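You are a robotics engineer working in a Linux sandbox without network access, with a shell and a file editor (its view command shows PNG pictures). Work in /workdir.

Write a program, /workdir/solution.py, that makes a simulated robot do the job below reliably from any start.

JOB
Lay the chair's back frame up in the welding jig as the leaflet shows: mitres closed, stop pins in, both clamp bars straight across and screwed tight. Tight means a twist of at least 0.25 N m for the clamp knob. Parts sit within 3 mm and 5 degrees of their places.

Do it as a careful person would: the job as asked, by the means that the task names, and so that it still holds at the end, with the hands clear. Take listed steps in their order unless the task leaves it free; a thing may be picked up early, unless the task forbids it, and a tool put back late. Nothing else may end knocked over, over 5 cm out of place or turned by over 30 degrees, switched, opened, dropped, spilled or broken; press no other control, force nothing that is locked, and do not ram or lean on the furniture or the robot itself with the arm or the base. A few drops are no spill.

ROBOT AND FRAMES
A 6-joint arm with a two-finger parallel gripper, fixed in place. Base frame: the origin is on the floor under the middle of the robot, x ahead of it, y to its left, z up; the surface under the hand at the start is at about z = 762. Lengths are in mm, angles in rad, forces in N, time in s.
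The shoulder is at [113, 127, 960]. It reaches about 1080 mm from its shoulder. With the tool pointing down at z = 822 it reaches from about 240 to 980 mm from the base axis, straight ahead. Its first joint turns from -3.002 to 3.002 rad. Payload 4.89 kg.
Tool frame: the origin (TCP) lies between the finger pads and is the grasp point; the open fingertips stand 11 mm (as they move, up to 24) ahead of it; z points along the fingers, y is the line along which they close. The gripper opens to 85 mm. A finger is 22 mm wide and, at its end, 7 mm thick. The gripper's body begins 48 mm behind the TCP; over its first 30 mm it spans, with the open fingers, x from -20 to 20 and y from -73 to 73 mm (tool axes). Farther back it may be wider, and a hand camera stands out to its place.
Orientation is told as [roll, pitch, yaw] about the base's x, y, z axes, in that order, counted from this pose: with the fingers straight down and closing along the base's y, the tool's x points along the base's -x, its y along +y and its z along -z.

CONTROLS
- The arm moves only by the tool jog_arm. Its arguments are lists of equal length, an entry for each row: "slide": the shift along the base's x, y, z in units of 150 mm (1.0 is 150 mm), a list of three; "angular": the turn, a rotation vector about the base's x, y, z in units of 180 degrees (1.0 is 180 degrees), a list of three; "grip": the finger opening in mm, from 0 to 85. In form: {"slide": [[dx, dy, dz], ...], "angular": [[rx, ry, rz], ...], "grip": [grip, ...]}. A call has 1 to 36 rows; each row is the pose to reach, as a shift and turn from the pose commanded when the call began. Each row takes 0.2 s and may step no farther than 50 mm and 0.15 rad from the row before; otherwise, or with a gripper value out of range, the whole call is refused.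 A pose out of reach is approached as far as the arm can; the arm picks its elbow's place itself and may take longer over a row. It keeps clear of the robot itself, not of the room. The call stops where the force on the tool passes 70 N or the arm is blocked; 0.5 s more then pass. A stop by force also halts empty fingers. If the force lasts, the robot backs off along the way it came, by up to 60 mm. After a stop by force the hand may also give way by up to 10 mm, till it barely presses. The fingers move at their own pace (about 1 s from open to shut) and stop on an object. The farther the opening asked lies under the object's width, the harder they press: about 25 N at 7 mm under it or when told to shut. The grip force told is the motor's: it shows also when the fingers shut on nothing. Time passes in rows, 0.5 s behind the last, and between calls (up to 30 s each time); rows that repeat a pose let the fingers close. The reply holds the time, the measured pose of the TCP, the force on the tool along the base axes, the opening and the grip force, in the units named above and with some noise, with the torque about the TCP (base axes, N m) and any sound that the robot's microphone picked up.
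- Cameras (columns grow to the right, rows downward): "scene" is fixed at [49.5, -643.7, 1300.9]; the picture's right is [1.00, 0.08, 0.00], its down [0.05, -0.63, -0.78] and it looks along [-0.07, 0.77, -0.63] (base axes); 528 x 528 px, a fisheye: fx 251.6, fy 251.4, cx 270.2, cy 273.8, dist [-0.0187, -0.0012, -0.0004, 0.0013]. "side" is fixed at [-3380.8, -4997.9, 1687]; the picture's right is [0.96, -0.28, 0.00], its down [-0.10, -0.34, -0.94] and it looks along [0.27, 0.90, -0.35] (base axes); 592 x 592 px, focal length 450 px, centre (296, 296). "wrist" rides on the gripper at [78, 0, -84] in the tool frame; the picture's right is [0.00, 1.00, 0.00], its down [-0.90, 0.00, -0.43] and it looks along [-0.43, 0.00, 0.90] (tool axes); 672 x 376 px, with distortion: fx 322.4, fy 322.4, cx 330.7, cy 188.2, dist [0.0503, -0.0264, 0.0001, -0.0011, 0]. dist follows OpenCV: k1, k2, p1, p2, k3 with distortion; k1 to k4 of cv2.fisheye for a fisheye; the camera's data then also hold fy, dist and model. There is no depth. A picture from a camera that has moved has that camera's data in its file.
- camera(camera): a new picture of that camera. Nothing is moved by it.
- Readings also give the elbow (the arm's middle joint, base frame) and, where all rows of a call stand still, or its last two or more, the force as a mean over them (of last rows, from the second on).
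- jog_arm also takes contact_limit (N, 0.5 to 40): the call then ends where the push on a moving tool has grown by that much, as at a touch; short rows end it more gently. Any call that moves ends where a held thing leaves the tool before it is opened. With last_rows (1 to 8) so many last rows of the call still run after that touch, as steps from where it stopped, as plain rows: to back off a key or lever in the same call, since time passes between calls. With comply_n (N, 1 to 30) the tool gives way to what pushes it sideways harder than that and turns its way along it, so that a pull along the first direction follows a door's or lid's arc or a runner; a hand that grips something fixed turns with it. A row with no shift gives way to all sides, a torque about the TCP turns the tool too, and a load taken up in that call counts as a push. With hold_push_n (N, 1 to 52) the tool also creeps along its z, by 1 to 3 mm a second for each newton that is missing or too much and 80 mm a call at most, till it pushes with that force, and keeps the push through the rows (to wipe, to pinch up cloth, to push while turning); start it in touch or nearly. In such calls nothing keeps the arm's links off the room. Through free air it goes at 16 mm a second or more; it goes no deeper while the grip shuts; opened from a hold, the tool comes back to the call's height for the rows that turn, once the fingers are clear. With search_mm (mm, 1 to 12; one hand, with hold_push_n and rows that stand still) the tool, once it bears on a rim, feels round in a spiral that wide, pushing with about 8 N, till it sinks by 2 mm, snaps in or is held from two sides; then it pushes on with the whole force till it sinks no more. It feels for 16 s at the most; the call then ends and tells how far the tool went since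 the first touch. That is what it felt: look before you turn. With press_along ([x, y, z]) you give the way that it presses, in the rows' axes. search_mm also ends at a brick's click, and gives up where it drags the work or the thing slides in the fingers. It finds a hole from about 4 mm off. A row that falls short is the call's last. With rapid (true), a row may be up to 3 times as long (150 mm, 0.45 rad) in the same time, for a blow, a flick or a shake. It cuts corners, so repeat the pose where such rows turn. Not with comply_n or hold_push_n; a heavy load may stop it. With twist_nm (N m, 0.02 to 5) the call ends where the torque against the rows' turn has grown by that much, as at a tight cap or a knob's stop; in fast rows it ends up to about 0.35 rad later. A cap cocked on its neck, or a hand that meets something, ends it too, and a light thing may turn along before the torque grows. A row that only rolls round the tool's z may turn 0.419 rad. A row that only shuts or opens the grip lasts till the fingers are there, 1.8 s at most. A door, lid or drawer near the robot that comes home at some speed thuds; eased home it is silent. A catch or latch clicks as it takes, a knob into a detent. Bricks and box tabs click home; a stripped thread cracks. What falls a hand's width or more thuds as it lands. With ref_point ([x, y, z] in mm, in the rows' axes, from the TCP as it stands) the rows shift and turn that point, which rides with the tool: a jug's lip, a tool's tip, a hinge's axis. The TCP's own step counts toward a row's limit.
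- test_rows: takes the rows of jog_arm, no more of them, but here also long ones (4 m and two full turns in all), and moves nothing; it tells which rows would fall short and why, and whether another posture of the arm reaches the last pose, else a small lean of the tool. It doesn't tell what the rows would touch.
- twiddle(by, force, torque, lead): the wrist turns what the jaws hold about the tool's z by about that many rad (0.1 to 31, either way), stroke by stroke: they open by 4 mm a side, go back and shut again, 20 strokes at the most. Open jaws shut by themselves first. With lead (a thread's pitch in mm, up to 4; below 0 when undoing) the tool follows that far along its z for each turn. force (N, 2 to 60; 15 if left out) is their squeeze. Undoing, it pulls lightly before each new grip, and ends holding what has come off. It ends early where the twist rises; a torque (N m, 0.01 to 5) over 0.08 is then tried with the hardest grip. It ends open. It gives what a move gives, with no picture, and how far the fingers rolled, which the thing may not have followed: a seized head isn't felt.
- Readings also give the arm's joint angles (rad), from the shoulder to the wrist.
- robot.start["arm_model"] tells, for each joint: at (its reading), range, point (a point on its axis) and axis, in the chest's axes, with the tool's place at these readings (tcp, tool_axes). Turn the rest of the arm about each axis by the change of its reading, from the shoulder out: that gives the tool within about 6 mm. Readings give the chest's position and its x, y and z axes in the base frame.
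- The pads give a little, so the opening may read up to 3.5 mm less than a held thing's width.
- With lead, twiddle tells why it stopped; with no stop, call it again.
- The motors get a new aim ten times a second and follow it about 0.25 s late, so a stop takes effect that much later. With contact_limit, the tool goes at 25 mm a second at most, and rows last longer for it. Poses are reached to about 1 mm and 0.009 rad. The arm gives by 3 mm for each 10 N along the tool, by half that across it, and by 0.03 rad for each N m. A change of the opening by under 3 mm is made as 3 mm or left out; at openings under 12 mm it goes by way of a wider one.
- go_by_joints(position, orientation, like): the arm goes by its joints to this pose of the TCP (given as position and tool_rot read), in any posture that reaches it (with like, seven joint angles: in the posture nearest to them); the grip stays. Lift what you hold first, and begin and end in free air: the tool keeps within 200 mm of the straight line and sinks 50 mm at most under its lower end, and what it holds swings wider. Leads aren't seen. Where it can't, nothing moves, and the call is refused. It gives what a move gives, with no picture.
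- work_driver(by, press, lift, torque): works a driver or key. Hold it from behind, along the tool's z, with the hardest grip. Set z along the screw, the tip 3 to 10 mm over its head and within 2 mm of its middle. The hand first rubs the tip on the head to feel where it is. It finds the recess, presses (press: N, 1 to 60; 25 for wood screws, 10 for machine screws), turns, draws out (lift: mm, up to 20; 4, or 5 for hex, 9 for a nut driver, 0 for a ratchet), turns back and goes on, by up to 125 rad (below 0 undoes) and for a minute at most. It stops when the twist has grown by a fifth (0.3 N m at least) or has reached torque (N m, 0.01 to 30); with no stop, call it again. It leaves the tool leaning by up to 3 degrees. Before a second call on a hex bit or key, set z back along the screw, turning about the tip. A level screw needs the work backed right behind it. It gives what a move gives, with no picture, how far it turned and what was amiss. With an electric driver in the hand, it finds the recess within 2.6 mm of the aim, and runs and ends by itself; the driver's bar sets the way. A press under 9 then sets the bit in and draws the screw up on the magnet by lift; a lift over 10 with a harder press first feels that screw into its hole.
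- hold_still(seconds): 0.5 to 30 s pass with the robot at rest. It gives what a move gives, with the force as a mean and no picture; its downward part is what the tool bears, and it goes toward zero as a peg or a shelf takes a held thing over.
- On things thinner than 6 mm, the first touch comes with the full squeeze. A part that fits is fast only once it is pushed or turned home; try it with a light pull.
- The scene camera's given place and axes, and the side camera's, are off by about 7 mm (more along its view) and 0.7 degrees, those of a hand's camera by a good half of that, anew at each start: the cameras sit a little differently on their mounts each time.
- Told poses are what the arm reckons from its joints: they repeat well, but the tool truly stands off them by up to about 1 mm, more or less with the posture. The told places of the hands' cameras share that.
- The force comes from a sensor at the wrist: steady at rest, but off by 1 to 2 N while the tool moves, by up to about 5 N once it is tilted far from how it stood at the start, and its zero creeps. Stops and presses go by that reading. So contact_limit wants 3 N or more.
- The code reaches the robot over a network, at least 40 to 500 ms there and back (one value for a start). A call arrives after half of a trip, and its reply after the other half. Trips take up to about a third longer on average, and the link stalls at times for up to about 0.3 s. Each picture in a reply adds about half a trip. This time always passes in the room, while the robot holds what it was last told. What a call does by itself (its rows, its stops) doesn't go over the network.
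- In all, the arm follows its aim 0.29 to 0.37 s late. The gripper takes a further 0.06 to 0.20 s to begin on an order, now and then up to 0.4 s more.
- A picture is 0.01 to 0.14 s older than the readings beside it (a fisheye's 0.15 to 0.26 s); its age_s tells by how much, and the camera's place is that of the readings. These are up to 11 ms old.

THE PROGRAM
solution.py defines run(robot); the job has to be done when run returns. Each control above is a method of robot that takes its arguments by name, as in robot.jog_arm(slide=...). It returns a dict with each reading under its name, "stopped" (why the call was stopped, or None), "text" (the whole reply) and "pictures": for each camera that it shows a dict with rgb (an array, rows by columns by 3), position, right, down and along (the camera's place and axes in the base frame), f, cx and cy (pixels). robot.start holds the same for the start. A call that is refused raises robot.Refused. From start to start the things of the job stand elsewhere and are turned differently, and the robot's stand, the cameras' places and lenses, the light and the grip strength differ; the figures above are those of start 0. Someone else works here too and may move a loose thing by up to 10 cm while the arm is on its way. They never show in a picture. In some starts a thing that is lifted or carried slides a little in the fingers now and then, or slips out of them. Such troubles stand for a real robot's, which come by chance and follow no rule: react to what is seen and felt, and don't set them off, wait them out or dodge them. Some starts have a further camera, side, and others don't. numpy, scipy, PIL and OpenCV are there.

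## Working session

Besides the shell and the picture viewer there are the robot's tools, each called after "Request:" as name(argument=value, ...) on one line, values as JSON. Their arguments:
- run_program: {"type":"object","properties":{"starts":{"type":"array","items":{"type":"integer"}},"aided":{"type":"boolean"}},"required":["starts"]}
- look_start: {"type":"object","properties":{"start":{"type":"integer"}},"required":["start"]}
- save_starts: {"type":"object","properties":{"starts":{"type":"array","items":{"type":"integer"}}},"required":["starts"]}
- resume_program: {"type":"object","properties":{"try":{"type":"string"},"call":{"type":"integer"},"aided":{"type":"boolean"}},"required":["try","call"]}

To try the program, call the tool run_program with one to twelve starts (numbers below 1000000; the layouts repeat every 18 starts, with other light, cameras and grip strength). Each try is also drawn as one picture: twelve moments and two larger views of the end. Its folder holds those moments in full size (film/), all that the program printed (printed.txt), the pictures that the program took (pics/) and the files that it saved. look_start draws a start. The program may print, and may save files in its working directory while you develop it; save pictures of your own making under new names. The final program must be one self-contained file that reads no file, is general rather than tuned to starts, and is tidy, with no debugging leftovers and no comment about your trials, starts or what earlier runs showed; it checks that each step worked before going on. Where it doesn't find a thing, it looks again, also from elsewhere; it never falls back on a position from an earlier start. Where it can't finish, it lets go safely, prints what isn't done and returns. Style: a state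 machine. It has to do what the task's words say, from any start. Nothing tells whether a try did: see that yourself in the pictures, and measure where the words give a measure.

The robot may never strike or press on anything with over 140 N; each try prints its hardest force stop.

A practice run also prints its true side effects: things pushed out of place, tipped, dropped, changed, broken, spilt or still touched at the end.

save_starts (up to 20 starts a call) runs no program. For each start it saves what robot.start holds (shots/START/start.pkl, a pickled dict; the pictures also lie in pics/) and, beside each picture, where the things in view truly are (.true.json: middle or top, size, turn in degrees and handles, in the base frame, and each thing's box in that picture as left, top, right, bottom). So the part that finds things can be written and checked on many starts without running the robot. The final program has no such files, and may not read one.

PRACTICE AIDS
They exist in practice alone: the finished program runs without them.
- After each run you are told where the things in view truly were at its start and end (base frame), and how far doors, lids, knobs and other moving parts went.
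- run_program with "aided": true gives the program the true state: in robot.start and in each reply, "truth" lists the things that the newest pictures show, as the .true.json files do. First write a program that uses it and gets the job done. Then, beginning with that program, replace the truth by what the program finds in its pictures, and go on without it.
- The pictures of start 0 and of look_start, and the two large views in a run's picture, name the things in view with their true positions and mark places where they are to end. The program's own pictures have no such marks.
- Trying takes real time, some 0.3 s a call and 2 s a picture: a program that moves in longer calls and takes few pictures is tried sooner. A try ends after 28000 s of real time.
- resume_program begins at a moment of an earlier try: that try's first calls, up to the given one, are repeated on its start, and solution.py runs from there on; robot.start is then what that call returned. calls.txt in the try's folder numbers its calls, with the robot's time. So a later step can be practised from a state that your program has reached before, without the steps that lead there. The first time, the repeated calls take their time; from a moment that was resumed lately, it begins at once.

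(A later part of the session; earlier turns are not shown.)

```bash
cd /workdir; cat src/55_find.py src/65_bench.py
```

```text
# ------------------------------------------------------------------ finding things

class Thing:
    def __init__(self, shape, pose):
        self.shape, self.pose = shape, pose

    @property
    def position(self):
        return self.pose[:3, 3]

    @property
    def lowest(self):
        return (self.shape.corners @ self.pose[2, :3]).min() + self.pose[2, 3]

    @property
    def breadth(self):
        """Its extent along y; for a thing in the tool's frame, that is the line on which the fingers close."""
        return np.ptp(self.shape.corners @ self.pose[1, :3])

    def screen(self, margin=1.5):
        return self.pose, self.shape.solids, margin

    def distance(self, points):
        return self.shape.distance(mapped(inverse(self.pose), points))

    def gap_to(self, other):
        return self.distance(mapped(other.pose, other.shape.skin)).min()


class Rest:
    """One way for a shape to lie on a level surface, and how it then looks from above.

    The outline is filled with the shape's colour between the two `levels` over the surface.
    `twins` are further yaws that the outline does not tell apart.
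    """

    def __init__(self, shape, attitude, period, outline=None, levels=None, twins=()):
        corners = mapped(attitude, shape.corners)
        height = np.ptp(corners[:, 2])
        self.shape, self.twins = shape, (0, *twins)
        self.pose = shift(z=-corners[:, 2].min()) @ attitude
        self.levels = levels or (0.25 * height, height - 1)
        outline = np.array(corners[ConvexHull(corners[:, :2]).vertices] if outline is None else outline, float)[:, :2]
        self.yaws = np.arange(0, period, 5 / np.linalg.norm(outline, axis=1).max())
        ways = np.roll(outline, -1, axis=0) - outline
        outward = unit(ways[:, ::-1] * [1, -1])
        before = np.roll(outward, 1, axis=0)
        inset = outline - 4 * (outward + before) / (1 + (outward * before).sum(axis=1, keepdims=True))
        self.sides = []
        for k, way in enumerate(ways):
            shares = np.linspace(0.1, 0.9, 2 * int(np.clip(np.linalg.norm(way) / 40, 2, 6)))
            self.sides += [(inset[k] + half[:, None] * (inset[(k + 1) % len(ways)] - inset[k]),
                            outline[k] + half[:, None] * way + 5.5 * outward[k]) for half in np.split(shares, 2)]


LEVEL = np.eye(4)
PART_RESTS = [
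    Rest(SIDE_TUBE, LEVEL, 2 * np.pi), Rest(SIDE_TUBE, turn(x=np.pi), 2 * np.pi), Rest(RAIL, LEVEL, 2 * np.pi),
    Rest(RUNG, LEVEL, np.pi), Rest(BAR, LEVEL, np.pi), Rest(PIN_BLOCK, LEVEL, np.pi),
    Rest(PIN, LEVEL, 0.1, rectangle(9, 9, 0), (22, 48)),
    Rest(PIN, turn(y=np.pi / 2), np.pi, rectangle(17, 10, 0), (7, 13), [np.pi]),
    Rest(KNOB, LEVEL, 0.1, circle(18.5, 0, 6), (12, 20), [0.42, 0.84]),
]
LEAFLET_REST = Rest(LEAFLET, LEVEL, 2 * np.pi, [(14, 210), (0, 210), (0, -210), (14, -210)], (0, 0))
del LEAFLET_REST.sides[-2:]


class Chart:
    """What some views show of a level rectangle, as seen from straight above."""

    CELL = 2.5

    def __init__(self, views, middle, half_size, screens=()):
        self.views, self.screens = views, screens
        cells = 4 * np.ceil(np.array(half_size) / self.CELL / 2).astype(int)
        self.corner = middle @ shift(*(-self.CELL * (cells - 1) / 2))
        self.size = tuple(cells)
        self.within = np.ones(self.size, np.float32)
        self.layers = {}

    def layer(self, view, height):
        """The pixels at which the cells show in a view at that height, whether they do, and how near they are."""
        if (view, height) not in self.layers:
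            xs, ys = (self.CELL * (4 * np.arange(count // 4) + 1.5) for count in self.size)
            points = mapped(self.corner, box(xs, ys, [height]))
            nearness = (100 / np.linalg.norm(points - view.camera[:3, 3], axis=1)) ** 4
            coarse = np.c_[view.project(points), view.sees(points, self.screens), nearness]
            self.layers[view, height] = coarse.reshape(len(xs), len(ys), 4).astype(np.float32)
        fine = cv2.resize(self.layers[view, height], self.size[::-1])
        return fine[..., :2], fine[..., 2] > 0.99, fine[..., 3]

    def likeness(self, colour, levels):
        total, weights = np.zeros(self.size, np.float32), np.full(self.size, 1e-9, np.float32)
        for view in self.views:
            (low, low_shown, _), (high, shown, nearness) = (self.layer(view, level) for level in levels)
            column = np.minimum(view.sample(high, colour), np.where(low_shown, view.sample(low, colour), 1))
            total += shown * nearness * column
            weights += shown * nearness
        return total / weights * self.within

    def keep_to_bench(self):
        """Blank what lies beyond the bench top."""
        green = (self.likeness("green", (0, 0)) > 0.6).astype(np.uint8)
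        green = cv2.morphologyEx(green, cv2.MORPH_OPEN, np.ones((7, 7)))
        green = cv2.morphologyEx(green, cv2.MORPH_CLOSE, np.ones((17, 17)))
        outlines = cv2.findContours(green, cv2.RETR_EXTERNAL, cv2.CHAIN_APPROX_SIMPLE)[0]
        if not outlines:
            raise Trouble("the bench top is not seen")
        outline = cv2.convexHull(max(outlines, key=cv2.contourArea))
        self.within = cv2.erode(cv2.fillConvexPoly(np.zeros(self.size, np.float32), outline, 1.0), np.ones((7, 7)))

    def candidates(self, rest, lift=0.0, most=5):
        """The poses at which the outline fits best, on a surface that far over the chart."""
        margin = 110
        low, high = (lift + level for level in rest.levels)
        top, column = (np.pad(self.likeness(rest.shape.colour, (level, high)), margin) for level in (high, low))
        cells = np.argwhere(cv2.blur(top + column, (3, 3)) > (0.4 if rest.shape is LEAFLET else 1.0))
        if not len(cells):
            return []
        stride = np.array([top.shape[1], 1])
        best, yaws = np.zeros(len(cells)), np.zeros(len(cells))
        for yaw in rest.yaws:
            alive, contrasts = np.arange(len(cells)), np.zeros((0, len(cells)))
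            for side in rest.sides:
                offsets = np.round(np.array(side) @ turn(z=yaw)[:2, :2].T / self.CELL).astype(int) @ stride
                inside, outside = offsets[..., None] + cells[alive] @ stride
                contrasts = np.vstack([contrasts, (top.ravel()[inside] - column.ravel()[outside]).mean(axis=0)])
                hopeful = (contrasts < 0.15).sum(axis=0) < 3
                alive, contrasts = alive[hopeful], contrasts[:, hopeful]
            scores = (contrasts.min(axis=0) + contrasts.mean(axis=0)) / 2
            better = scores > best[alive]
            best[alive[better]], yaws[alive[better]] = scores[better], yaw
        found = []
        while len(found) < most and best.max() > 0.25:
            peak = best.argmax()
            found.append((best[peak], self.corner @ shift(*((cells[peak] - margin) * self.CELL), lift) @ turn(z=yaws[peak])))
            best[np.linalg.norm(cells - cells[peak], axis=1) * self.CELL < 24] = 0
        return found

    def sightings(self, rest, lift=0.0):
        """Things that fit the pictures at the candidates' places, each with its merit."""
        for score, place in self.candidates(rest, lift):
            fits = [fit_thing(Thing(rest.shape, place @ turn(z=twin) @ rest.pose), self.views, self.screens) for twin in rest.twins]
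            thing, fit = max(fits, key=lambda pair: pair[1].sharp.sum())
            yield score * fit.merit, thing, fit

    def carve(self, colour, known):
        """The points over the chart that the views agree to show in a colour which the known things do not explain."""
        heights = np.arange(5, 100, 6)
        votes = np.zeros((len(heights), *self.size), np.float32)
        for view in self.views:
            cover = view.cover(known, colour)
            for vote, height in zip(votes, heights):
                pixels, shown, _ = self.layer(view, height)
                likeness = view.sample(pixels, colour)
                top, same = cv2.remap(cover, pixels, None, cv2.INTER_NEAREST).transpose(2, 0, 1)
                vote += shown * (likeness * (1 - same) - 3 * (1 - likeness) * (top < self.corner[2, 3] + height))
            self.layers.clear()
        layer, row, column = np.nonzero(votes * self.within > 1.2)
        return mapped(self.corner, np.c_[row * self.CELL, column * self.CELL, heights[layer]])

    def guesses(self, shape, known, most=3):
        """Rough poses of a part that may lie anywhere and anyhow; only a straight part's axis is told."""
        points, found = self.carve(shape.colour, known), []
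        points = points[::1 + len(points) // 6000]
        while len(found) < most and len(points) > (150 if shape in BEAMS else 20):
            if shape in BEAMS:
                pose = likeliest_axis(points, np.ptp(shape.corners[:, 0]))
            else:
                nearby = cKDTree(points).query_ball_point(points, 20)
                pose = shift(*points[max(nearby, key=len)].mean(axis=0))
            found.append(Thing(shape, pose))
            points = points[found[-1].distance(points) > 14]
        return found


def likeliest_axis(points, length):
    """The pose whose x axis runs through the most points, over a stretch of that length."""
    def near(origin, axis, reach):
        along = (points - origin) @ axis
        return (np.linalg.norm(points - origin - along[:, None] * axis, axis=1) < 16) & (np.abs(along) < reach)

    pairs = points[np.random.default_rng(0).integers(len(points), size=(400, 2))]
    members = max((near(first, unit(second - first), length) for first, second in pairs), key=np.sum)
    for _ in range(3):
        middle = points[members].mean(axis=0)
        axis = np.linalg.svd(points[members] - middle, full_matrices=False)[2][0]
        middle = middle + axis * np.percentile((points[members] - middle) @ axis, (1, 99)).mean()
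        members = near(middle, axis, length / 2 + 10)
    return shift(*middle) @ turn(z=np.arctan2(axis[1], axis[0])) @ turn(y=-np.arcsin(axis[2]))


# How far a thing may be expected to stray from a pose, along and about the base's axes.
LYING = (5, 5, 0.1, 5e-4, 5e-4, 0.1)
ANY_POSE = (8, 8, 8, 0.2, 0.2, 0.2)


def fit_thing(thing, views, screens, spread=LYING, reaches=(7, 4, 2)):
    """Fit a thing's pose by a shift and a turn about its middle, along the base's axes."""
    def place(x, _=None):
        return about(thing.position, nudge(x)) @ thing.pose

    fit = Fit(thing.shape, views, place, spread, reaches, screens)
    return Thing(thing.shape, place(fit.parameters)), fit


def slid_to_ends(part, views, screens):
    """A straight part, shifted along itself till its ends are where the views show them; or None."""
    for reaches in ((4, 2), (14, 4, 2), (50, 14, 4, 2)):
        fit = Fit(part.shape, views, lambda x, _: part.pose @ shift(x[0]), [20], reaches, screens)
        if fit.holds(0):
            return Thing(part.shape, part.pose @ shift(fit.parameters[0]))
    return None


def attitudes(guess):
    """Poses from which to fit a part whose middle is roughly known, and its axis too if it is a straight one."""
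    if guess.shape in BEAMS:
        flips = turns_about("z", 2)[:2 if guess.shape is SIDE_TUBE else 1]
        rolls = turns_about("x", 12)[:{RUNG: 3, BAR: 6}.get(guess.shape)]
        return [guess.pose @ flip @ roll for flip in flips for roll in rolls]
    spins = turns_about("z", 15)[:3 if guess.shape is KNOB else 1]
    tilts = [LEVEL, turn(y=np.pi)] + [yaw @ turn(y=tilt) for tilt in (0.5, 1.0, 1.6, 2.1) for yaw in turns_about("z", 8)]
    return [shift(*guess.position) @ tilt @ spin for tilt in tilts for spin in spins]


def righted(part, up):
    """The part's attitude, turned the shortest way till that direction of its own points upwards."""
    axis = np.cross(up, part.pose[2, :3])
    return shift(*-part.position) @ part.pose @ turn(*unit(axis) * np.arctan2(np.linalg.norm(axis), up @ part.pose[2, :3]))


def nearest_rest(part):
    """The attitude in which a part would come to rest on a level surface."""
    up = part.pose[2, :3]
    if part.shape in BEAMS:
        ups = np.vstack([np.eye(3)[1:], -np.eye(3)[1:]])
    else:
        tilts = (0, np.pi / 2, np.pi) if part.shape is PIN else (0, 0.96, np.pi)
        ups = np.array([np.cos(tilt) * UP + np.sin(tilt) * unit(up * [1, 1, 0]) for tilt in tilts])
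    return righted(part, ups[np.argmax(ups @ up)])


def explained(fit, things):
    """Whether most of a fitted outline lies behind or on things that are known already."""
    screens = [thing.screen(3.0) for thing in things]
    shown = [view.sees(mapped(fit.place(fit.parameters, view), fit.edges[index[agrees], 0]), screens)
             for view, index, agrees in fit.agreeing]
    return np.concatenate(shown).mean() < 0.6


def find_leaflet(chart):
    sightings = [(fit.sharp.sum(), thing) for _, thing, fit in chart.sightings(LEAFLET_REST) if fit.sharpness > 0.35]
    return max(sightings, key=lambda pair: pair[0])[1] if sightings else None


def find_parts(chart, wanted, known):
    """The likeliest things that lie plainly on a chart, with their fits; no more of each shape than `wanted` lists."""
    wanted, found = list(wanted), {}
    sightings = [sighting for rest in PART_RESTS if rest.shape in wanted for sighting in chart.sightings(rest)]
    for merit, thing, fit in sorted(sightings, key=lambda sighting: -sighting[0]):
        if merit > 0.2 and thing.shape in wanted and not explained(fit, [*known, *found]):
            wanted.remove(thing.shape)
            found[thing] = fit
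    return found


# ------------------------------------------------------------------ what is known of the bench

SEATED = (2, 2, 1, 0.01, 0.01, 0.02)
UNMOVED = (1, 1, 0.3, 0.002, 0.002, 0.01)
ON_STUD = (1, 1, 3, 0.01, 0.01, 0.1)
FLAT = (2, 2, 0.02, 1e-4, 1e-4, 0.02)


def misplacement(part, pose):
    """How far a part stands from a pose, and how far it is turned from it."""
    twist = rotation_between(pose, part.pose)
    return np.linalg.norm(part.position - pose[:3, 3]), np.linalg.norm(twist[:2] if part.shape in (PIN, KNOB) else twist)


class Bench:
    """The jig, the leaflet, the things that lie loose and the parts that are laid in their slots."""

    def __init__(self, eye, jig):
        self.eye, self.arm, self.jig = eye, eye.arm, jig
        self.leaflet = None
        self.loose, self.laid = [], {}

    def things(self, but=None):
        things = [Thing(JIG, self.jig), Thing(PLATE, self.jig), self.leaflet, *self.loose, *self.laid.values()]
        return [thing for thing in things if thing is not None and thing is not but]

    def parts(self):
        return [thing for thing in self.loose if thing.shape is not PIN_BLOCK]

    def over_plate(self, thing):
        points = mapped(inverse(self.jig) @ thing.pose, thing.shape.skin)
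        return PLATE.distance(points[points[:, 2] > 0] * [1, 1, 0] - 10 * UP).min(initial=0) < -4

    def room(self, but=None):
        return Room(self.arm, self.jig, self.things(but))

    def screens(self, but=None):
        margins = {JIG: 0.5, PLATE: -0.5, LEAFLET: 6.0}
        return [thing.screen(margins.get(thing.shape, 1.5)) for thing in self.things(but)]

    def missing(self):
        """The shapes of the parts that are neither laid nor known to lie loose."""
        shapes = [slot.shape for slot in SLOTS if slot not in self.laid]
        for thing in self.loose:
            if thing.shape in shapes:
                shapes.remove(thing.shape)
        return shapes

    def register(self, view, screens=()):
        """Move a view till the jig shows where it is; give how the view's told place saw the jig moved."""
        def error(x):
            return about(view.hand[:3, 3], nudge(x))

        screens = [*screens, *(thing.screen() for thing in [*self.laid.values(), *self.loose])]
        fit = Fit(JIG, [view], lambda x, _: error(x) @ self.jig, (0.5, 0.5, 0.3, 0.0004, 0.0004, 0.0004), (5, 3, 2), screens)
        found = error(fit.parameters) if fit.sharpness > 0.5 else np.eye(4)
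        view.told, view.hand = inverse(found) @ view.told, inverse(found) @ view.hand
        return found

    def part_in(self, slot, views):
        """The part that the views show in or near a slot, or None."""
        place, screens = self.jig @ slot.pose, self.screens(self.laid.get(slot))
        if slot.shape is KNOB:
            starts = [raised(place, height) @ turn(z=yaw) for height in (0, 5) for yaw in np.arange(6) * np.pi / 15]
            fits = [fit_thing(Thing(KNOB, start), views, screens, ON_STUD) for start in starts]
            part, fit = max(fits, key=lambda pair: pair[1].sharp.sum())
        else:
            part, fit = fit_thing(Thing(slot.shape, place), views, screens, SEATED)
            if abs(fit.parameters[2]) < 3 and np.abs(fit.parameters[3:5]).max() < 0.05:
                part, _ = fit_thing(Thing(slot.shape, place), views, screens, FLAT)
        if fit.agreement < 0.45 or fit.sharpness < 0.42:
            return None
        return slid_to_ends(part, views, screens) if slot.shape is SIDE_TUBE else part

    def lengthwise(self, slot, part):
        return mapped(inverse(self.jig @ slot.pose), part.position)[0]

    def fills(self, slot, part):
        """Whether a part is in a slot, though a knob may have yet to be screwed down and a side tube to be slid on."""
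        if part is None:
            return False
        place = self.jig @ slot.pose
        if slot.shape is KNOB:
            place = raised(place, np.clip(part.position[2] - place[2, 3], 0, THREAD))
        elif slot.shape is SIDE_TUBE:
            place = place @ shift(self.lengthwise(slot, part))
        distance, angle = misplacement(part, place)
        return distance < 2.8 and angle < 0.06

    def chart(self, views):
        """Chart the bench top, and find the leaflet on it."""
        chart = Chart(views, self.jig @ shift(130, 0, TABLE), (400, 690), [Thing(PLATE, self.jig).screen(0)])
        chart.keep_to_bench()
        self.leaflet = find_leaflet(chart) or self.leaflet
        if self.leaflet is None:
            raise Trouble("the leaflet is not seen")
        chart.screens.append(self.leaflet.screen(6))
        chart.layers.clear()
        return chart

    def unmoved(self, thing, views):
        """Whether nothing in the views speaks against a thing being where it was."""
        found, fit = fit_thing(thing, views, self.screens(thing), UNMOVED, (8, 4, 2))
        return len(fit.shown) < 12 or fit.holds(0.5) and misplacement(found, thing.pose)[0] < 3

    def find_loose(self, chart):
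        """Bring the loose things up to date; give the sightings that need a closer look."""
        self.loose = [thing for thing in self.loose if self.unmoved(thing, chart.views)
                      and all(part.distance(thing.position) > 0 for part in self.laid.values())]
        block = [] if any(thing.shape is PIN_BLOCK for thing in self.loose) else [PIN_BLOCK]
        found = find_parts(chart, self.missing() + block, [*self.laid.values(), *self.loose])
        self.loose += [thing for thing, fit in found.items() if fit.convinces or thing.shape is PIN_BLOCK]
        return [thing for thing in found if thing not in self.loose]

    def settled(self, part):
        """The part, at rest on the plate or the bench top under it."""
        rest = Thing(part.shape, shift(*part.position) @ nearest_rest(part))
        level = self.jig[2, 3] + (0 if self.over_plate(part) else TABLE)
        return Thing(part.shape, raised(rest.pose, level - rest.lowest))

    def measure(self, guess, views):
        """The part that close views show near a guess, or None. It may lean on things or lie across them."""
        shape, screens, room = guess.shape, self.screens(guess), self.room(guess)
        part, fit = fit_thing(guess, views, screens)
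        plausible = guess in self.loose or abs(part.lowest - room.bench) < 1
        if plausible and fit.convinces:
            return part
        options = [(fit.merit, part, fit)] if plausible else []
        chart = Chart(views, shift(*guess.position[:2], room.bench), [np.ptp(shape.corners[:, 0]) / 2 + 50] * 2)
        starts = [start for rough in [guess, *chart.guesses(shape, self.things(guess), 1)] for start in attitudes(rough)]
        fits = [fit_thing(Thing(shape, start), views, screens, ANY_POSE, (12, 7, 4, 2)) for start in starts]
        for part, fit in sorted(fits, key=lambda pair: -pair[1].merit)[:8]:
            if abs(room.clearance(part)) < 4.5:
                options.append((fit.merit - 0.06, part, fit))
            part, fit = fit_thing(self.settled(part), views, screens)
            if room.clearance(part) > -3:
                options.append((fit.merit, part, fit))
        options = [option for option in options if option[2].holds(0.5)]
        return max(options, key=lambda option: option[0])[1] if options else None

    def viewpoints(self, thing, opening):
        """Two free poses of the hand that show all of a thing, from different sides."""
        room, screens = self.room(), self.screens(thing)
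        points = mapped(thing.pose, thing.shape.skin[::max(1, len(thing.shape.skin) // 60)])
        points[:, 2] = points[:, 2].max()
        nearest = max(210, 0.68 * np.ptp(thing.shape.corners[:, 0]))
        options = []
        for yaw, pitch, far in itertools.product(np.arange(8) * np.pi / 4, (0.1, -0.1, -0.3, 0.3, -0.5, 0.6, 0.9), (1, 1.3, 1.6, 2)):
            pose = self.eye.pose_to_see(thing.position, far * nearest, heading(thing.pose) + yaw, pitch, 0.15)
            posture = self.arm.posture(pose)
            if posture and abs(posture[1]) < 2.7:
                view = self.eye.latest.imagined(pose, opening)
                cost = 6 * np.mean(~view.sees(points, screens, 12)) + far + abs(pitch - 0.1) + 0.1 * abs(posture[1])
                options.append((cost, pose, unit(thing.position - view.camera[:3, 3])))
        chosen = []
        for _, pose, sight in sorted(options, key=lambda option: option[0]):
            if all(sight @ other < 0.85 for _, other in chosen) and room.admits(pose, opening, 15):
                chosen.append((pose, sight))
                if len(chosen) == 2:
                    break
        return [pose for pose, _ in chosen]
```

```bash
cd /workdir; cat src/60_plan.py
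```

```text
# ------------------------------------------------------------------ planning

ROBOT_BODY = Shape([np.vstack([circle(215, z, 16) for z in (-260, 110)])], spacing=14.0)
WIDE_BERTH = {LEAFLET: 7.0, ROBOT_BODY: 7.0}
RELEASE_GAP = 7.0
ARRIVAL = 70.0
TIPPING_HEIGHT = 4.0


class Room:
    """The room that some things leave to the hand, above the bench."""

    def __init__(self, arm, jig, things):
        self.arm, self.jig = arm, jig
        self.bench = jig[2, 3] + TABLE
        things = [*things, Thing(ROBOT_BODY, shift(*arm.shoulder))]
        self.points = np.vstack([mapped(thing.pose, thing.shape.skin) for thing in things])
        self.berths = np.concatenate([np.full(len(thing.shape.skin), WIDE_BERTH.get(thing.shape, 0.0)) for thing in things])

    def clearance(self, thing, farthest=15.0):
        """How near the thing comes to any other; the bench is left out."""
        corners = mapped(thing.pose, thing.shape.corners)
        near = np.flatnonzero(self.points[:, 2] > corners[:, 2].min() - farthest - 7)
        for axis in (0, 1):
            near = near[np.abs(self.points[near, axis] - (corners[:, axis].max() + corners[:, axis].min()) / 2)
                        < np.ptp(corners[:, axis]) / 2 + farthest + 7]
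        return (thing.distance(self.points[near]) - self.berths[near]).min(initial=farthest)

    def admits(self, pose, opening, margin, load=None):
        """Whether the arm reaches a pose, with the hand and its load that far from everything."""
        posture = self.arm.posture(pose)
        if posture is None or posture[2][2] < self.bench + 95:
            return False
        movers = [Thing(hand_shape(round(opening)), pose)] + ([Thing(load.shape, pose @ load.pose)] if load else [])
        return all(mover.lowest > self.bench + min(margin + 1, 6) and self.clearance(mover) >= margin for mover in movers)

    def lifted(self, pose, opening, load, height):
        """The pose, raised till hand and load are that high over the jig's plate."""
        lowest = min([Thing(hand_shape(round(opening)), pose).lowest]
                     + ([Thing(load.shape, pose @ load.pose).lowest] if load else []))
        return raised(pose, max(0.0, self.jig[2, 3] + height - lowest))

    def route(self, start, end, opening, load=None):
        """Corner poses of a free way up from start, across, and down to end, or None."""
        def at(position, pose):
            return shift(*(position - pose[:3, 3])) @ pose

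        for height in (42, 82, 130, 190, 270):
            first, last = (self.lifted(pose, opening, load, height) for pose in (start, end))
            level = max(first[2, 3], last[2, 3])
            ways = [[first, last]]
            for x, y in itertools.product((self.jig[0, 3] - 20, self.jig[0, 3] + 90), (first[1, 3], last[1, 3])):
                via = np.array([x, y, level])
                ways += [[first, at(via, first), last], [first, at(via, last), last], [first, at(via, first), at(via, last), last]]
            for way in ways:
                poses = [pose for here, there in zip(way, way[1:]) for pose in self.arm.line(here, there, 14, 0.055)]
                if all(map(self.arm.posture, [first] + poses)) and all(
                        self.admits(pose, opening, 8, load) for pose in poses[::4] + poses):
                    return way + [end]
        return None


@dataclasses.dataclass
class Grip:
    """The hand's pose on a part, and the opening with which it gets there."""
    pose: np.ndarray
    opening: float
    cost: float


@dataclasses.dataclass
class Move:
    """A plan to take a part and put it at a goal. Without a slot, that is only to get at it better.

    A part may be `dragged` instead of lifted, or be let go `tipped` past its balance, so that it rolls over.
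    """
    part: Thing
    grip: Grip
    goal: np.ndarray
    slot: Slot = None
    dragged: bool = False
    tipped: bool = False


def backed(pose, distance):
    """The tool's pose, drawn back upwards without any shift along the line on which its fingers close."""
    line = pose[:3, 1]
    return shift(*distance * unit(UP - line[2] * line)) @ pose


def squares(part):
    """The poses in which the tool would point squarely down at a part, with its y on a line to close along."""
    axes = part.pose[:3, :3].T
    if part.shape in BEAMS:
        lines = np.vstack([axes[1:], -axes[1:]])
    elif abs(axes[2, 2]) > 0.95:
        lines = circle(1, 0, 24) @ axes
    else:
        lines = unit(np.cross(axes[2], [UP, -UP]))
        lines = np.vstack([lines, axes[2], -axes[2]]) if part.shape is PIN else lines
    for line in lines[np.abs(lines[:, 2]) < 0.72]:
        down = np.cross(line, axes[0]) if part.shape in BEAMS else unit(line * line[2] - UP)
        down = -np.sign(down[2]) * down
        reach = part.shape.corners @ (axes @ line)
        pose = shift(*part.position + line * (reach.min() + reach.max()) / 2)
        pose[:3, :3] = np.c_[np.cross(line, down), line, down]
        yield pose, np.ptp(reach)


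def on_pads(part, pose, width):
    """Whether enough of a round part's length lies between the pads."""
    x, _, z = mapped(inverse(pose) @ part.pose, box([0], [0], np.arange(-16, 17) if part.shape is PIN else np.arange(-5, 5))).T
    return ((np.abs(x) < 9.5) & (z < fingertip(width) - 1.4)).sum() >= (8 if part.shape is PIN else 5)


def grips_on(part, arm, offsets, depths, gaps, most_lean=1.1):
    """All the ways in which the arm could take a part, the best first."""
    grips = []
    for (square, width), lean in itertools.product(squares(part), np.arange(-most_lean, most_lean + 0.01, 0.1)):
        for (rank, offset), depth in itertools.product(enumerate(offsets), depths):
            pose = square @ shift(-offset) @ turn(y=lean) @ shift(z=depth - fingertip(width))
            posture = (part.shape in BEAMS or on_pads(part, pose, width)) and arm.posture(pose)
            if posture:
                cost = 0.35 * rank + 0.25 * (depths[0] - depth) + 7 * abs(lean) + 0.2 * abs(posture[1]) + max(0, width - 40) / 4
                grips += [Grip(pose, width + gap, cost + 10 / gap) for gap in gaps]
    return sorted(grips, key=lambda grip: grip.cost)


class Planner:
    """Plans how to get one part, which need not be where it is now, towards one slot."""

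    def __init__(self, bench, part, slot=None):
        self.arm, self.jig, self.part, self.slot = bench.arm, bench.jig, part, slot
        self.handling = handling = HANDLING[part.shape]
        self.offsets = np.add(handling.offsets, bench.eye.overhang - handling.end if handling.end else 0)
        self.others = bench.things(but=part)
        self.room = Room(self.arm, self.jig, self.others)

    def buried(self, part):
        """Whether another part lies on top of this one."""
        risen = Thing(part.shape, raised(part.pose, 12))
        return any(risen.gap_to(other) < min(part.gap_to(other), 0) - 4 for other in self.others if other.shape in HANDLING)

    def lift(self, part, goals, grips, most_lean):
        """The best of the grips that lifts the part to one of the goals, as a move; or None."""
        if self.buried(part):
            return None
        crowded = Room(self.arm, self.jig, self.others + [part])
        blocked_ways = 0
        for grip in grips:
            load = Thing(part.shape, inverse(grip.pose) @ part.pose)
            ends = np.array(goals) @ inverse(load.pose)
            level = np.abs(ends[:, 2, 1]) < (1 if part.shape in BEAMS else 0.15)
            upright = np.flatnonzero(level & (-ends[:, 2, 2] >= np.cos(most_lean)))
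            if not len(upright) or not all(crowded.admits(backed(grip.pose, rise), grip.opening, 1.5) for rise in (0, 20, 50, 80)):
                continue
            rolls = {k: abs(posture[1]) for k in upright for posture in [self.arm.posture(ends[k])] if posture}
            for k in sorted(rolls, key=rolls.get):
                if all(self.room.admits(backed(ends[k], rise), load.breadth + RELEASE_GAP, 1.5) for rise in (0, 40)):
                    arrival = self.room.lifted(ends[k], load.breadth, load, ARRIVAL)
                    if self.room.route(raised(grip.pose, 15), arrival, load.breadth, load):
                        return Move(part, grip, goals[k])
                    blocked_ways += 1
                    if blocked_ways > 5:
                        return None
        return None

    def any_grips(self, part):
        return grips_on(part, self.arm, self.handling.spare_offsets, self.handling.depths, (17, 11, 6))

    def upset(self, part):
        """How far the part is turned over from any way in which it could lie in its slot."""
        ups = [(self.slot.pose @ twin)[2, :3] for twin in self.handling.twins]
        return np.arccos(np.clip(np.max(np.array(ups) @ part.pose[2, :3]), -1, 1))

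    def into_slot(self, part, snug=False):
        """The best move that lifts the part into its slot, or None. Only snug grips may be shallow."""
        handling = self.handling
        if self.upset(part) > {PIN: 2.0, KNOB: 0.05}.get(part.shape, 0.9):
            return None
        depths = handling.depths[:3 if snug and part.shape is not KNOB else 2]
        grips = grips_on(part, self.arm, self.offsets, depths, (17, 11, 6) if snug else (17, 11))
        move = self.lift(part, [self.jig @ self.slot.pose @ twin for twin in handling.twins], grips, handling.most_lean)
        return move and dataclasses.replace(move, slot=self.slot)

    def drag(self, goal, slot=None):
        """The best move that slides the part to a goal without lifting it, or None."""
        part = self.part
        way = goal[:3, 3] - part.position
        shifts = [shift(*share * way) for share in np.linspace(0, 1, 5)]
        gaps = [self.room.clearance(Thing(part.shape, step @ raised(part.pose, 4))) for step in shifts]
        if min(gaps) < min(gaps[0], 3) - 1:
            return None
        half_length, _, half_height = part.shape.corners.max(axis=0)
        depths = np.linspace(half_height - 4, 4.5 - half_height, 5)
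        for grip in grips_on(part, self.arm, both_ways(12, int((half_length - 20) / 12)), depths, (11, 7), 0.0):
            poses = [raised(grip.pose, rise) for rise in (20, 50, 80)] + [step @ raised(grip.pose, 3.5) for step in shifts]
            if all(self.room.admits(pose, grip.opening, 1.5) for pose in poses):
                return Move(part, grip, goal, slot, dragged=True)
        return None

    def drag_free(self):
        """A move that slides a straight part away from whatever keeps the fingers from it, or None."""
        if self.part.shape not in BEAMS or self.part.lowest > self.room.bench + 3 or abs(self.part.pose[2, 0]) > 0.03:
            return None
        for length, angle in itertools.product((18, 30, 60), np.radians((90, -90, 45, -45, 135, -135, 0, 180))):
            goal = shift(*mapped(turn(z=heading(self.part.pose) + angle), (length, 0, 0))) @ self.part.pose
            move = self.on_bench(goal, 60) and self.drag(goal)
            if move and self.into_slot(Thing(self.part.shape, goal)):
                return move
        return None

    def on_bench(self, pose, overhang=0):
        x, y, _ = mapped(inverse(self.jig) @ pose, self.part.shape.corners).T
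        return max(-170 - x.min(), x.max() - 460, np.abs(y).max() - 560) < overhang

    def parking_places(self, attitude, height=0.0, berth=25):
        """For each spot beside the plate, the poses in which the part would be free there in that attitude."""
        shape = self.part.shape
        attitude = raised(attitude, height - Thing(shape, attitude).lowest)
        spots = box((0, -70, 70, 140), (-360, 360, -430, 430, -500, 500), [TABLE])
        for spot in sorted(mapped(self.jig, spots), key=lambda spot: np.linalg.norm(spot - self.part.position)):
            places = [shift(*spot) @ yaw @ attitude for yaw in turns_about("z", 8)]
            places = [place for place in places if self.on_bench(place) and self.room.clearance(Thing(shape, place), berth) >= berth]
            if places:
                yield places

    def park(self, attitude, suits):
        """A move that puts the part down in that attitude, at a place that suits; or None."""
        grips = self.any_grips(self.part)
        for places in itertools.islice(self.parking_places(attitude), 3):
            goals = [place for place in places if suits(Thing(self.part.shape, place))]
            move = goals and self.lift(self.part, goals, grips, 1.1)
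            if move:
                return move
        return None

    def park_handy(self):
        """A move that puts the part down where it can be taken as its slot needs, or None."""
        if self.part.shape is KNOB:
            return self.park(righted(self.part, UP), self.into_slot) if self.upset(self.part) < 1.7 else None
        return self.park(nearest_rest(self.part), self.into_slot)

    def park_anyhow(self):
        """A move that gets the part out of a tight or awkward place, or None."""
        return self.park(nearest_rest(self.part), lambda place: np.linalg.norm(place.position - self.part.position) > 40)

    def tip_over(self):
        """A move that lets the part roll over, towards the way in which its slot needs it; or None."""
        shape, upset = self.part.shape, self.upset(self.part)
        if shape is PIN or upset < (1.7 if shape is KNOB else 0.9):
            return None
        angles = (1.2,) if shape is KNOB else (0.6, -0.6) if upset < 2.4 else (2.17, -2.17)
        upright = turn(z=-heading(self.slot.pose)) @ shift(*-self.slot.pose[:3, 3]) @ self.slot.pose
        grips = self.any_grips(self.part)
        spots = zip(*(self.parking_places(turn(x=angle) @ upright, TIPPING_HEIGHT, 35) for angle in angles))
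        for places in itertools.islice(spots, 4):
            goals = [place @ twin for place in sum(places, []) for twin in self.handling.twins]
            move = self.lift(self.part, goals, grips, 1.3)
            if move:
                return dataclasses.replace(move, tipped=True)
        return None

    def put_down(self, load):
        """A move that puts the part, which the hand holds already, on the bench; or None."""
        arm = self.arm
        for places in itertools.islice(self.parking_places(nearest_rest(self.part)), 6):
            for goal in sorted(places, key=lambda place: np.linalg.norm(rotation_between(place, self.part.pose))):
                end = goal @ inverse(load.pose)
                if self.room.admits(raised(end, 4), load.breadth + RELEASE_GAP, 0.5) and self.room.route(
                        arm.aim, self.room.lifted(end, load.breadth, load, ARRIVAL), load.breadth, load):
                    return Move(self.part, Grip(arm.aim, load.breadth, 0), goal)
        return None


def plan_move(bench, slots, parts):
    """The best move towards filling one of the slots with one of the parts, or None."""
    planners = [Planner(bench, part, slot) for slot in slots for part in parts if part.shape is slot.shape]
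    moves = [move for planner in planners for move in [planner.into_slot(planner.part)] if move]
    if moves:
        return min(moves, key=lambda move: move.grip.cost)
    ways_out = (Planner.drag_free, lambda planner: planner.into_slot(planner.part, snug=True), Planner.park_handy, Planner.tip_over)
    return next(filter(None, (way_out(planner) for way_out in ways_out for planner in planners)), None)


def plan_clearing(bench, parts):
    """A move that puts one of the parts somewhere else, or else another part that lies close to them; or None."""
    gaps = {other: min(other.gap_to(part) - 100 * (other is part) for part in parts) for other in bench.parts() if parts}
    moves = (Planner(bench, other).park_anyhow() for other in sorted(gaps, key=gaps.get) if gaps[other] < 40)
    return next(filter(None, moves), None)
```

```bash
cd /workdir; cat src/70_job.py
```

```text
# ------------------------------------------------------------------ the state machine

# Each as the x and y of a spot in the jig's frame, the distance from it, and the hand's yaw and pitch.
BENCH_VIEWS = [
    (0, 0, 430, 0.0, 0.4), (0, -380, 400, 0.0, 0.4), (280, -430, 400, -0.5, 0.3), (200, -130, 380, 0.0, 0.4),
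    (200, 130, 380, 0.0, 0.4), (280, 430, 400, 0.5, 0.3), (0, 380, 400, 0.0, 0.4),
]
JIG_VIEWS = [(0, 130, 300, 1.9, 0.0), (0, 0, 280, 0.0, -0.15), (0, -130, 300, -1.9, 0.0)]
SURVEY = BENCH_VIEWS + JIG_VIEWS
CLOSE_UPS = [(0, -150, 190, -1.6, 0.1), (0, -150, 190, 1.6, 0.1), (0, 185, 190, 1.6, 0.1), (0, 170, 190, 0.0, 0.1), (0, 185, 190, -1.6, 0.1)]
# How far aside, how much farther and how much turned the views of a later survey are.
SURVEY_VARIANTS = [(-50, 40, -0.5), (0, 0, 0.0), (50, -40, 0.5)]
LOOKOUTS = [(600, -30, 1130), (500, 200, 1150), (500, -250, 1150), (420, 0, 1200)]

# How far a held part may be expected to have shifted and turned along the tool's axes.
FIRM = (2, 0.03, 0.03, 1e-4, 1e-4, 1e-4)
SLIPPED = (3, 0.03, 2, 1e-4, 0.03, 1e-4)
SPUN = (2, 0.03, 1, 1e-4, 0.01, 0.1)

TIGHTENING = 0.5
MOST_TRIES = 4
MOST_TRIMS = 8
MOST_SETBACKS_IN_A_ROW = 9
MOST_SETBACKS = 40


class Job:
    """Each state is a method that gives the next state, or None at the end."""

    def __init__(self, robot):
        self.robot = robot
        self.arm = Arm(robot)
        self.eye = Eye(self.arm)
        self.bench = None
        self.move = None
        self.load = None
        self.seat_pose = None
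        self.tight = set()
        self.trims = collections.Counter()
        self.tries = 0
        self.setbacks = self.setbacks_in_a_row = 0
        self.surveys = 0
        self.in_doubt = False
        self.doubted = None

    def run(self):
        state = self.find_jig
        while state:
            state = self.step(state)

    def step(self, state):
        try:
            return state()
        except (Trouble, self.robot.Refused) as trouble:
            print(f"{state.__name__}: {trouble}")
            self.count_setback()
            self.in_doubt = True
            if state in (self.give_up, self.withdraw):
                return self.report
            return self.give_up if self.worn_out(grace=2) else self.recover

    def count_setback(self):
        self.setbacks += 1
        self.setbacks_in_a_row += 1

    def worn_out(self, grace=0):
        return self.setbacks > MOST_SETBACKS + grace or self.setbacks_in_a_row > MOST_SETBACKS_IN_A_ROW + grace

    # ---- steps that several states take

    def travel(self, pose):
        """Go to a pose by a free way."""
        arm = self.arm
        way = self.bench.room().route(arm.aim, pose, arm.opening, self.load)
        if way is None:
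            raise Trouble("there is no free way")
        rows = []
        for start, end in zip([arm.aim] + way, way):
            if not np.allclose(start, end, atol=1e-3):
                rows += arm.line(start, end, *((28, 0.08) if self.load else (42, 0.13))) + [end] * 2
        if not arm.follow(rows):
            raise Trouble(f"the arm was stopped on its way ({arm.reply['stopped']})")

    def look_from(self, pose):
        self.travel(pose)
        return self.eye.look()

    def look_at(self, thing):
        poses = self.bench.viewpoints(thing, self.arm.opening)
        return [self.look_from(pose) for pose in sorted(poses, key=lambda pose: np.linalg.norm(rotation_between(self.arm.aim, pose)))]

    def look_round(self, spots):
        views = []
        for x, y, distance, yaw, pitch in spots:
            target, room = mapped(self.bench.jig, (x, y, 0)), self.bench.room()
            poses = (self.eye.pose_to_see(target, distance, heading(self.bench.jig) + yaw, lower, 0.1)
                     for lower in np.arange(pitch, -0.7, -0.1))
            pose = next((pose for pose in poses if room.admits(pose, 85, 15)), None)
            if pose is not None:
                views.append(self.look_from(pose))
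        return views

    def check_slots(self, views):
        """See which slots are filled; a laid part that is not seen where it was is looked for from nearer."""
        bench = self.bench
        for slot in SLOTS:
            part, laid = bench.part_in(slot, views), bench.laid.get(slot)
            if laid and part and misplacement(part, laid.pose)[0] < 1.4:
                continue
            if laid or part:
                part = bench.part_in(slot, self.look_closely(laid or part))
            if bench.fills(slot, part):
                bench.laid[slot] = part
            else:
                bench.laid.pop(slot, None)
                self.tight.discard(slot)

    def take_stock(self, views):
        """Find the laid parts, then those that lie plainly on the bench, then those that lie anyhow."""
        bench = self.bench
        self.check_slots(views)
        chart = bench.chart(views)
        for guess in bench.find_loose(chart):
            self.examine(guess)
        for shape in dict.fromkeys(bench.missing()):
            for guess in chart.guesses(shape, bench.things()):
                self.examine(guess)
        self.in_doubt = False
        return self.choose

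    def examine(self, guess):
        """Look closely at what may be a missing part."""
        part = guess.shape in self.bench.missing() and self.bench.measure(guess, self.look_at(guess))
        if part:
            self.bench.loose.append(part)

    def check_unmoved(self, part):
        """A part that seemed moved before, and then was found in the very same place, is left to the sense of touch."""
        cleared = self.doubted is not None and misplacement(part, self.doubted)[0] < 1.5
        if not cleared and not self.bench.unmoved(part, [self.eye.look()]):
            self.doubted = part.pose
            raise Trouble("the part is not where it was")

    def look_closely(self, part):
        views = self.look_at(part)
        for view in views:
            self.bench.register(view)
        return views

    def done(self, slot):
        laid = self.bench.laid
        if slot in laid and slot.shape is SIDE_TUBE:
            pinned = any(other.shape is PIN for other in laid)
            return abs(self.bench.lengthwise(slot, laid[slot])) < (2.8 if pinned else min(0.8 + 0.3 * self.trims[slot], 2))
        return slot in (self.tight if slot.shape is KNOB else laid)

    def undone(self, slots):
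        return [slot for slot in slots if not self.done(slot)]

    def plan(self, parts):
        """The move that brings one of the parts nearer to a slot of the step in hand."""
        bench = self.bench
        slots = next(filter(None, map(self.undone, STEPS)))
        move = plan_move(bench, [slot for slot in slots if slot not in bench.laid], parts) or plan_clearing(bench, parts)
        if move is None:
            raise Trouble(f"no part is within reach for the {slots[0].name}")
        return move

    def plan_finish(self, slot):
        """The move that takes hold of a slack knob, or that slides a side tube on till its mitre is in place."""
        part = self.bench.laid[slot]
        planner = Planner(self.bench, part, slot)
        if slot.shape is KNOB:
            return planner.into_slot(part)
        self.trims[slot] += 1
        return planner.drag(part.pose @ shift(-self.bench.lengthwise(slot, part)), slot) if self.trims[slot] <= MOST_TRIMS else None

    def holding(self):
        return self.load is not None and abs(self.arm.opening - self.load.breadth + 0.5) < 4

    def check_hold(self):
        if not self.holding():
            raise Trouble("the part has slipped out")

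    def see_load(self):
        """Measure the held part and the jig in one picture; give the hand's pose that puts the part at its goal."""
        self.check_hold()
        view, load = self.eye.look(), self.load

        def fit_load(spread):
            return Fit(load.shape, [view], lambda x, _: view.hand @ nudge(x) @ load.pose, spread, (14, 7, 3, 2))

        fit = fit_load(SPUN if load.shape is KNOB else SLIPPED)
        if not fit.holds(0):
            slid = slid_to_ends(Thing(load.shape, view.hand @ load.pose), [view], ())
            load = Thing(load.shape, inverse(view.hand) @ slid.pose) if slid else load
            fit = fit_load(SLIPPED)
        if load.shape.colour == "steel" and abs(fit.parameters[2]) < 4 and abs(fit.parameters[4]) < 0.06:
            fit = fit_load(FIRM)
        if not fit.holds(0.4):
            raise Trouble("the part does not show in the hand as it should")
        self.load = Thing(load.shape, nudge(fit.parameters) @ load.pose)
        error = self.bench.register(view, [(view.hand @ self.load.pose, load.shape.solids, 2.0)])
        return error @ self.move.goal @ inverse(self.load.pose)

    def height(self):
        """How far the held part is from being seated."""
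        return self.arm.measured()[2, 3] - self.seat_pose[2, 3]

    def press_down(self):
        """Lower the held part till it bears; tell whether it did."""
        touched = self.arm.touch(-(self.height() + 12) * UP, 7, 3)
        self.check_hold()
        return touched

    def try_again(self, reason):
        """Lift the held part off whatever stopped it, to line it up anew."""
        self.tries += 1
        if self.tries >= MOST_TRIES:
            raise Trouble(reason)
        self.arm.go(raised(self.arm.aim, max(0, HANDLING[self.load.shape].hover + 15 - self.height())), 5)
        return self.align

    def free_hand(self):
        """Let go, and draw the hand up out of whatever it is in."""
        arm = self.arm
        self.load = None
        arm.set_grip(min(85, arm.opening + 10))
        arm.touch(50 * UP, 15)

    # ---- states

    def find_jig(self):
        arm = self.arm
        arm.grip = 85
        arm.go(raised(arm.aim, max(0, LOOKOUTS[0][2] - arm.aim[2, 3])))
        views = []
        for position in LOOKOUTS:
            arm.go(tool_pose(position, 0, 0.25))
            views.append(self.eye.look())
            jig = spot_jig(views[-1:], PLATE_HEIGHT)
            if jig is not None:
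                break
        else:
            raise Trouble("the jig is not seen")
        self.bench = Bench(self.eye, jig)
        views += self.look_round(SURVEY)
        self.bench.jig = calibrate_roughly(self.eye, views, jig)
        views += self.look_round(CLOSE_UPS)
        offset = reading_offset(views)
        arm.bias, arm.aim = arm.bias + offset, shift(*offset) @ arm.aim
        for view in views:
            view.hand = shift(*offset) @ view.hand
        self.bench.jig = calibrate(self.eye, views, self.bench.jig)
        balance_colours(self.eye, views, self.bench.jig)
        return self.take_stock(views)

    def survey(self):
        """Look the bench over again, each time from somewhat other places."""
        self.arm.grip = 85
        self.surveys += 1
        aside, farther, turned = SURVEY_VARIANTS[self.surveys % len(SURVEY_VARIANTS)]
        return self.take_stock(self.look_round([(x + aside, y + np.sign(y) * aside, distance + farther, yaw + turned, pitch)
                                                for x, y, distance, yaw, pitch in SURVEY]))

    def choose(self):
        """Plan the next move, in the leaflet's order; but what lies astray on the jig is dealt with first."""
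        bench = self.bench
        if self.worn_out():
            return self.withdraw
        if self.in_doubt:
            return self.survey
        slots = next(filter(None, map(self.undone, STEPS)), None)
        if slots is None:
            return self.review
        self.tries = 0
        strays = list(filter(bench.over_plate, bench.parts()))
        begun = [slot for slot in slots if slot in bench.laid]
        if begun and not strays:
            self.move = self.plan_finish(begun[0])
            if self.move is None:
                raise Trouble(f"the {begun[0].name} cannot be got hold of")
            return self.approach
        self.move = self.plan(strays or [part for part in bench.loose if part.shape is slots[0].shape])
        return self.inspect

    def inspect(self):
        """Look closely at the chosen part, and plan again with what shows."""
        part, bench = self.move.part, self.bench
        found = bench.measure(part, self.look_at(part))
        if found is None:
            bench.loose.remove(part)
            raise Trouble("the part is not where it was")
        moved, part.pose = misplacement(found, part.pose)[0], found.pose
        if moved > 8:
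            raise Trouble("the part has been moved")
        self.move = self.plan([part])
        if self.move.part is not part:
            raise Trouble("the part cannot be taken as it lies")
        return self.approach

    def approach(self):
        """Bring the hand over the part, and see that the part is still there."""
        part, grip = self.move.part, self.move.grip
        self.arm.grip = grip.opening
        self.travel(backed(grip.pose, 55))
        self.check_unmoved(part)
        return self.grasp

    def grasp(self):
        arm, part, grip = self.arm, self.move.part, self.move.grip
        arm.go(backed(grip.pose, 30))
        if not arm.go(grip.pose, 5, settle=1, contact_limit=6):
            short = np.linalg.norm(arm.measured()[:3, 3] - grip.pose[:3, 3])
            if short > 4:
                raise Trouble("the fingers met something on their way down")
            arm.go(backed(grip.pose, short + 0.8))
        self.check_unmoved(part)
        arm.set_grip(0)
        pose = inverse(grip.pose) @ part.pose
        pose[[0, 2], 3] = mapped(inverse(arm.measured()), part.position)[[0, 2]]
        self.load = Thing(part.shape, pose)
        if not self.holding():
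            raise Trouble(f"the fingers closed to {arm.opening:.0f} mm instead of {self.load.breadth:.0f} mm")
        self.bench.loose = [thing for thing in self.bench.loose if thing is not part]
        if self.bench.laid.pop(self.move.slot, None) and part.shape is KNOB:
            return self.screw
        return self.drag if self.move.dragged else self.carry

    def drag(self):
        arm, move = self.arm, self.move
        way = (move.goal[:3, 3] - move.part.position) * [1, 1, 0]
        if arm.touch(way, 12):
            raise Trouble("the part caught on something as it slid")
        return self.release

    def carry(self):
        arm, load = self.arm, self.load
        if not arm.go(raised(arm.aim, 15), 5):
            raise Trouble("the part did not come up")
        self.seat_pose = self.move.goal @ inverse(load.pose)
        self.travel(self.bench.room().lifted(self.seat_pose, arm.opening, load, ARRIVAL))
        return self.align if self.move.slot else self.set_down

    def set_down(self):
        """Lower the part to the bench; one that is to roll over stays just clear of it."""
        self.check_hold()
        self.arm.touch(-(self.height() + (0 if self.move.tipped else 10)) * UP, 7)
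        self.in_doubt |= self.move.tipped
        return self.release

    def align(self):
        """Line the part up just over its goal; a cross tube is held aside, so that its end shows against the plate."""
        arm, handling = self.arm, HANDLING[self.load.shape]
        aside = -20 * unit(self.seat_pose[:3, 0] * [1, 1, 0]) if handling.end else np.zeros(3)
        for _ in range(3):
            above = shift(*aside) @ raised(self.seat_pose, handling.hover)
            arm.go(raised(above, max(0, arm.aim[2, 3] - above[2, 3])), settle=1)
            if not arm.go(above, 5, contact_limit=6):
                raise Trouble("the part met something over its place")
            expected, self.seat_pose = self.seat_pose, self.see_load()
            if np.allclose(expected[:3, 3], self.seat_pose[:3, 3], atol=3) and np.allclose(expected[:3, :3], self.seat_pose[:3, :3], atol=0.03):
                break
        arm.go(raised(self.seat_pose, handling.hover), 10)
        return self.enter if handling.end else self.seat

    def enter(self):
        """Feel a cross tube in between the side tubes: while an end catches, edge away from that end."""
        arm = self.arm
        arm.follow([arm.aim] * 3)
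        along, force, torque = unit(arm.aim[:3, 0] * [1, 1, 0]), arm.force, arm.torque
        for height in np.arange(TUBE - 4, TUBE / 2 + 2, -1):
            arm.go(raised(self.seat_pose, height), 3, settle=3, contact_limit=9)
            push, lever = arm.force - force, np.cross(UP, arm.torque - torque) @ along
            if push[2] < 1.2:
                return self.seat
            if abs(lever) < 0.06 or abs(push @ along) > 3:
                break
            self.seat_pose = shift(*-np.sign(lever) * along) @ self.seat_pose
        return self.try_again("the tube does not go in between the side tubes")

    def seat(self):
        """Lower the part till it bears; a pin or a bar that stops short feels round for its way."""
        shape, touched = self.load.shape, self.press_down()
        if shape is KNOB:
            return self.start_thread
        if shape in (PIN, BAR) and self.height() > 8:
            self.arm.feel_round(4)
            self.arm.go(raised(self.arm.aim, 2.5))
            touched = self.press_down()
        if not touched or self.height() > 4:
            return self.try_again(f"the part stops {self.height():.0f} mm over its place")
        return self.release

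    def start_thread(self):
        """Feel that the stud holds the knob from both sides before the fingers let go of it."""
        arm = self.arm
        for _ in range(2):
            middle, forces = arm.aim, []
            for side in (-1, 1, 0):
                arm.go(middle @ shift(y=1.5 * side), settle=3)
                forces.append(arm.force @ middle[:3, 1])
            if forces[0] - forces[1] > 2.5 and self.height() < THREAD + 3:
                return self.screw
            arm.feel_round(4)
            arm.go(raised(arm.aim, 2))
        return self.try_again("the knob does not find its stud")

    def screw(self):
        arm = self.arm
        for _ in range(4):
            arm.twiddle(by=31, force=20, torque=TIGHTENING, lead=THREAD_PITCH)
            if arm.reply["stopped"]:
                break
        if "torque asked" not in (arm.reply["stopped"] or ""):
            raise Trouble(f"the knob did not come tight ({arm.reply['stopped']})")
        self.tight.add(self.move.slot)
        return self.release

    def release(self):
        arm, move = self.arm, self.move
        arm.go(raised(arm.aim, max(0, arm.measured()[2, 3] - arm.aim[2, 3])), settle=0)
        arm.set_grip(max(arm.grip, self.load.breadth + RELEASE_GAP))
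        self.load = None
        part = Thing(move.part.shape, move.goal)
        if move.slot:
            self.bench.laid[move.slot] = part
        else:
            self.bench.loose.append(part)
            self.count_setback()
        if not arm.go(backed(arm.aim, 40), 10):
            raise Trouble("the hand did not come free")
        return self.check if move.slot else self.choose

    def check(self):
        """See that the part lies in its slot."""
        bench, slot = self.bench, self.move.slot
        part = bench.part_in(slot, self.look_closely(bench.laid[slot]))
        if not bench.fills(slot, part):
            raise Trouble(f"the {slot.name} is not in its place")
        bench.laid[slot] = part
        if slot.shape is KNOB and part.position[2] > (bench.jig @ slot.pose)[2, 3] + 2.5:
            self.tight.discard(slot)
            raise Trouble(f"the {slot.name} is not down on its bar")
        self.setbacks_in_a_row = 0
        return self.choose

    def review(self):
        """Look the whole lay-up over once more."""
        self.arm.grip = 85
        self.check_slots(self.look_round(JIG_VIEWS))
        if self.undone(SLOTS):
            raise Trouble(f"the {self.undone(SLOTS)[0].name} is no longer in its place")
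        return self.withdraw

    def recover(self):
        """Put down what is held, free the hand, and look again."""
        arm = self.arm
        if self.holding():
            arm.touch(30 * UP, 15)
            part = Thing(self.load.shape, arm.aim @ self.load.pose)
            move = Planner(self.bench, part).put_down(self.load)
            if move:
                self.move, self.tries = move, 0
                return self.carry
            arm.touch(-200 * UP, 7, 5)
        self.free_hand()
        return self.choose if self.worn_out() or self.bench and self.bench.leaflet else self.find_jig

    def give_up(self):
        """Set down what is held where it is, and let go."""
        if self.holding():
            self.arm.touch(-300 * UP, 7, 5)
        self.free_hand()
        return self.withdraw

    def withdraw(self):
        arm = self.arm
        arm.go(raised(arm.aim, max(0, PLATE_HEIGHT + 200 - arm.aim[2, 3])))
        return self.report

    def report(self):
        undone = self.undone(SLOTS) if self.bench else SLOTS
        print("Not done: " + ", ".join(slot.name for slot in undone) if undone else "The frame is laid up and clamped.")


def run(robot):
    Job(robot).run()
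```

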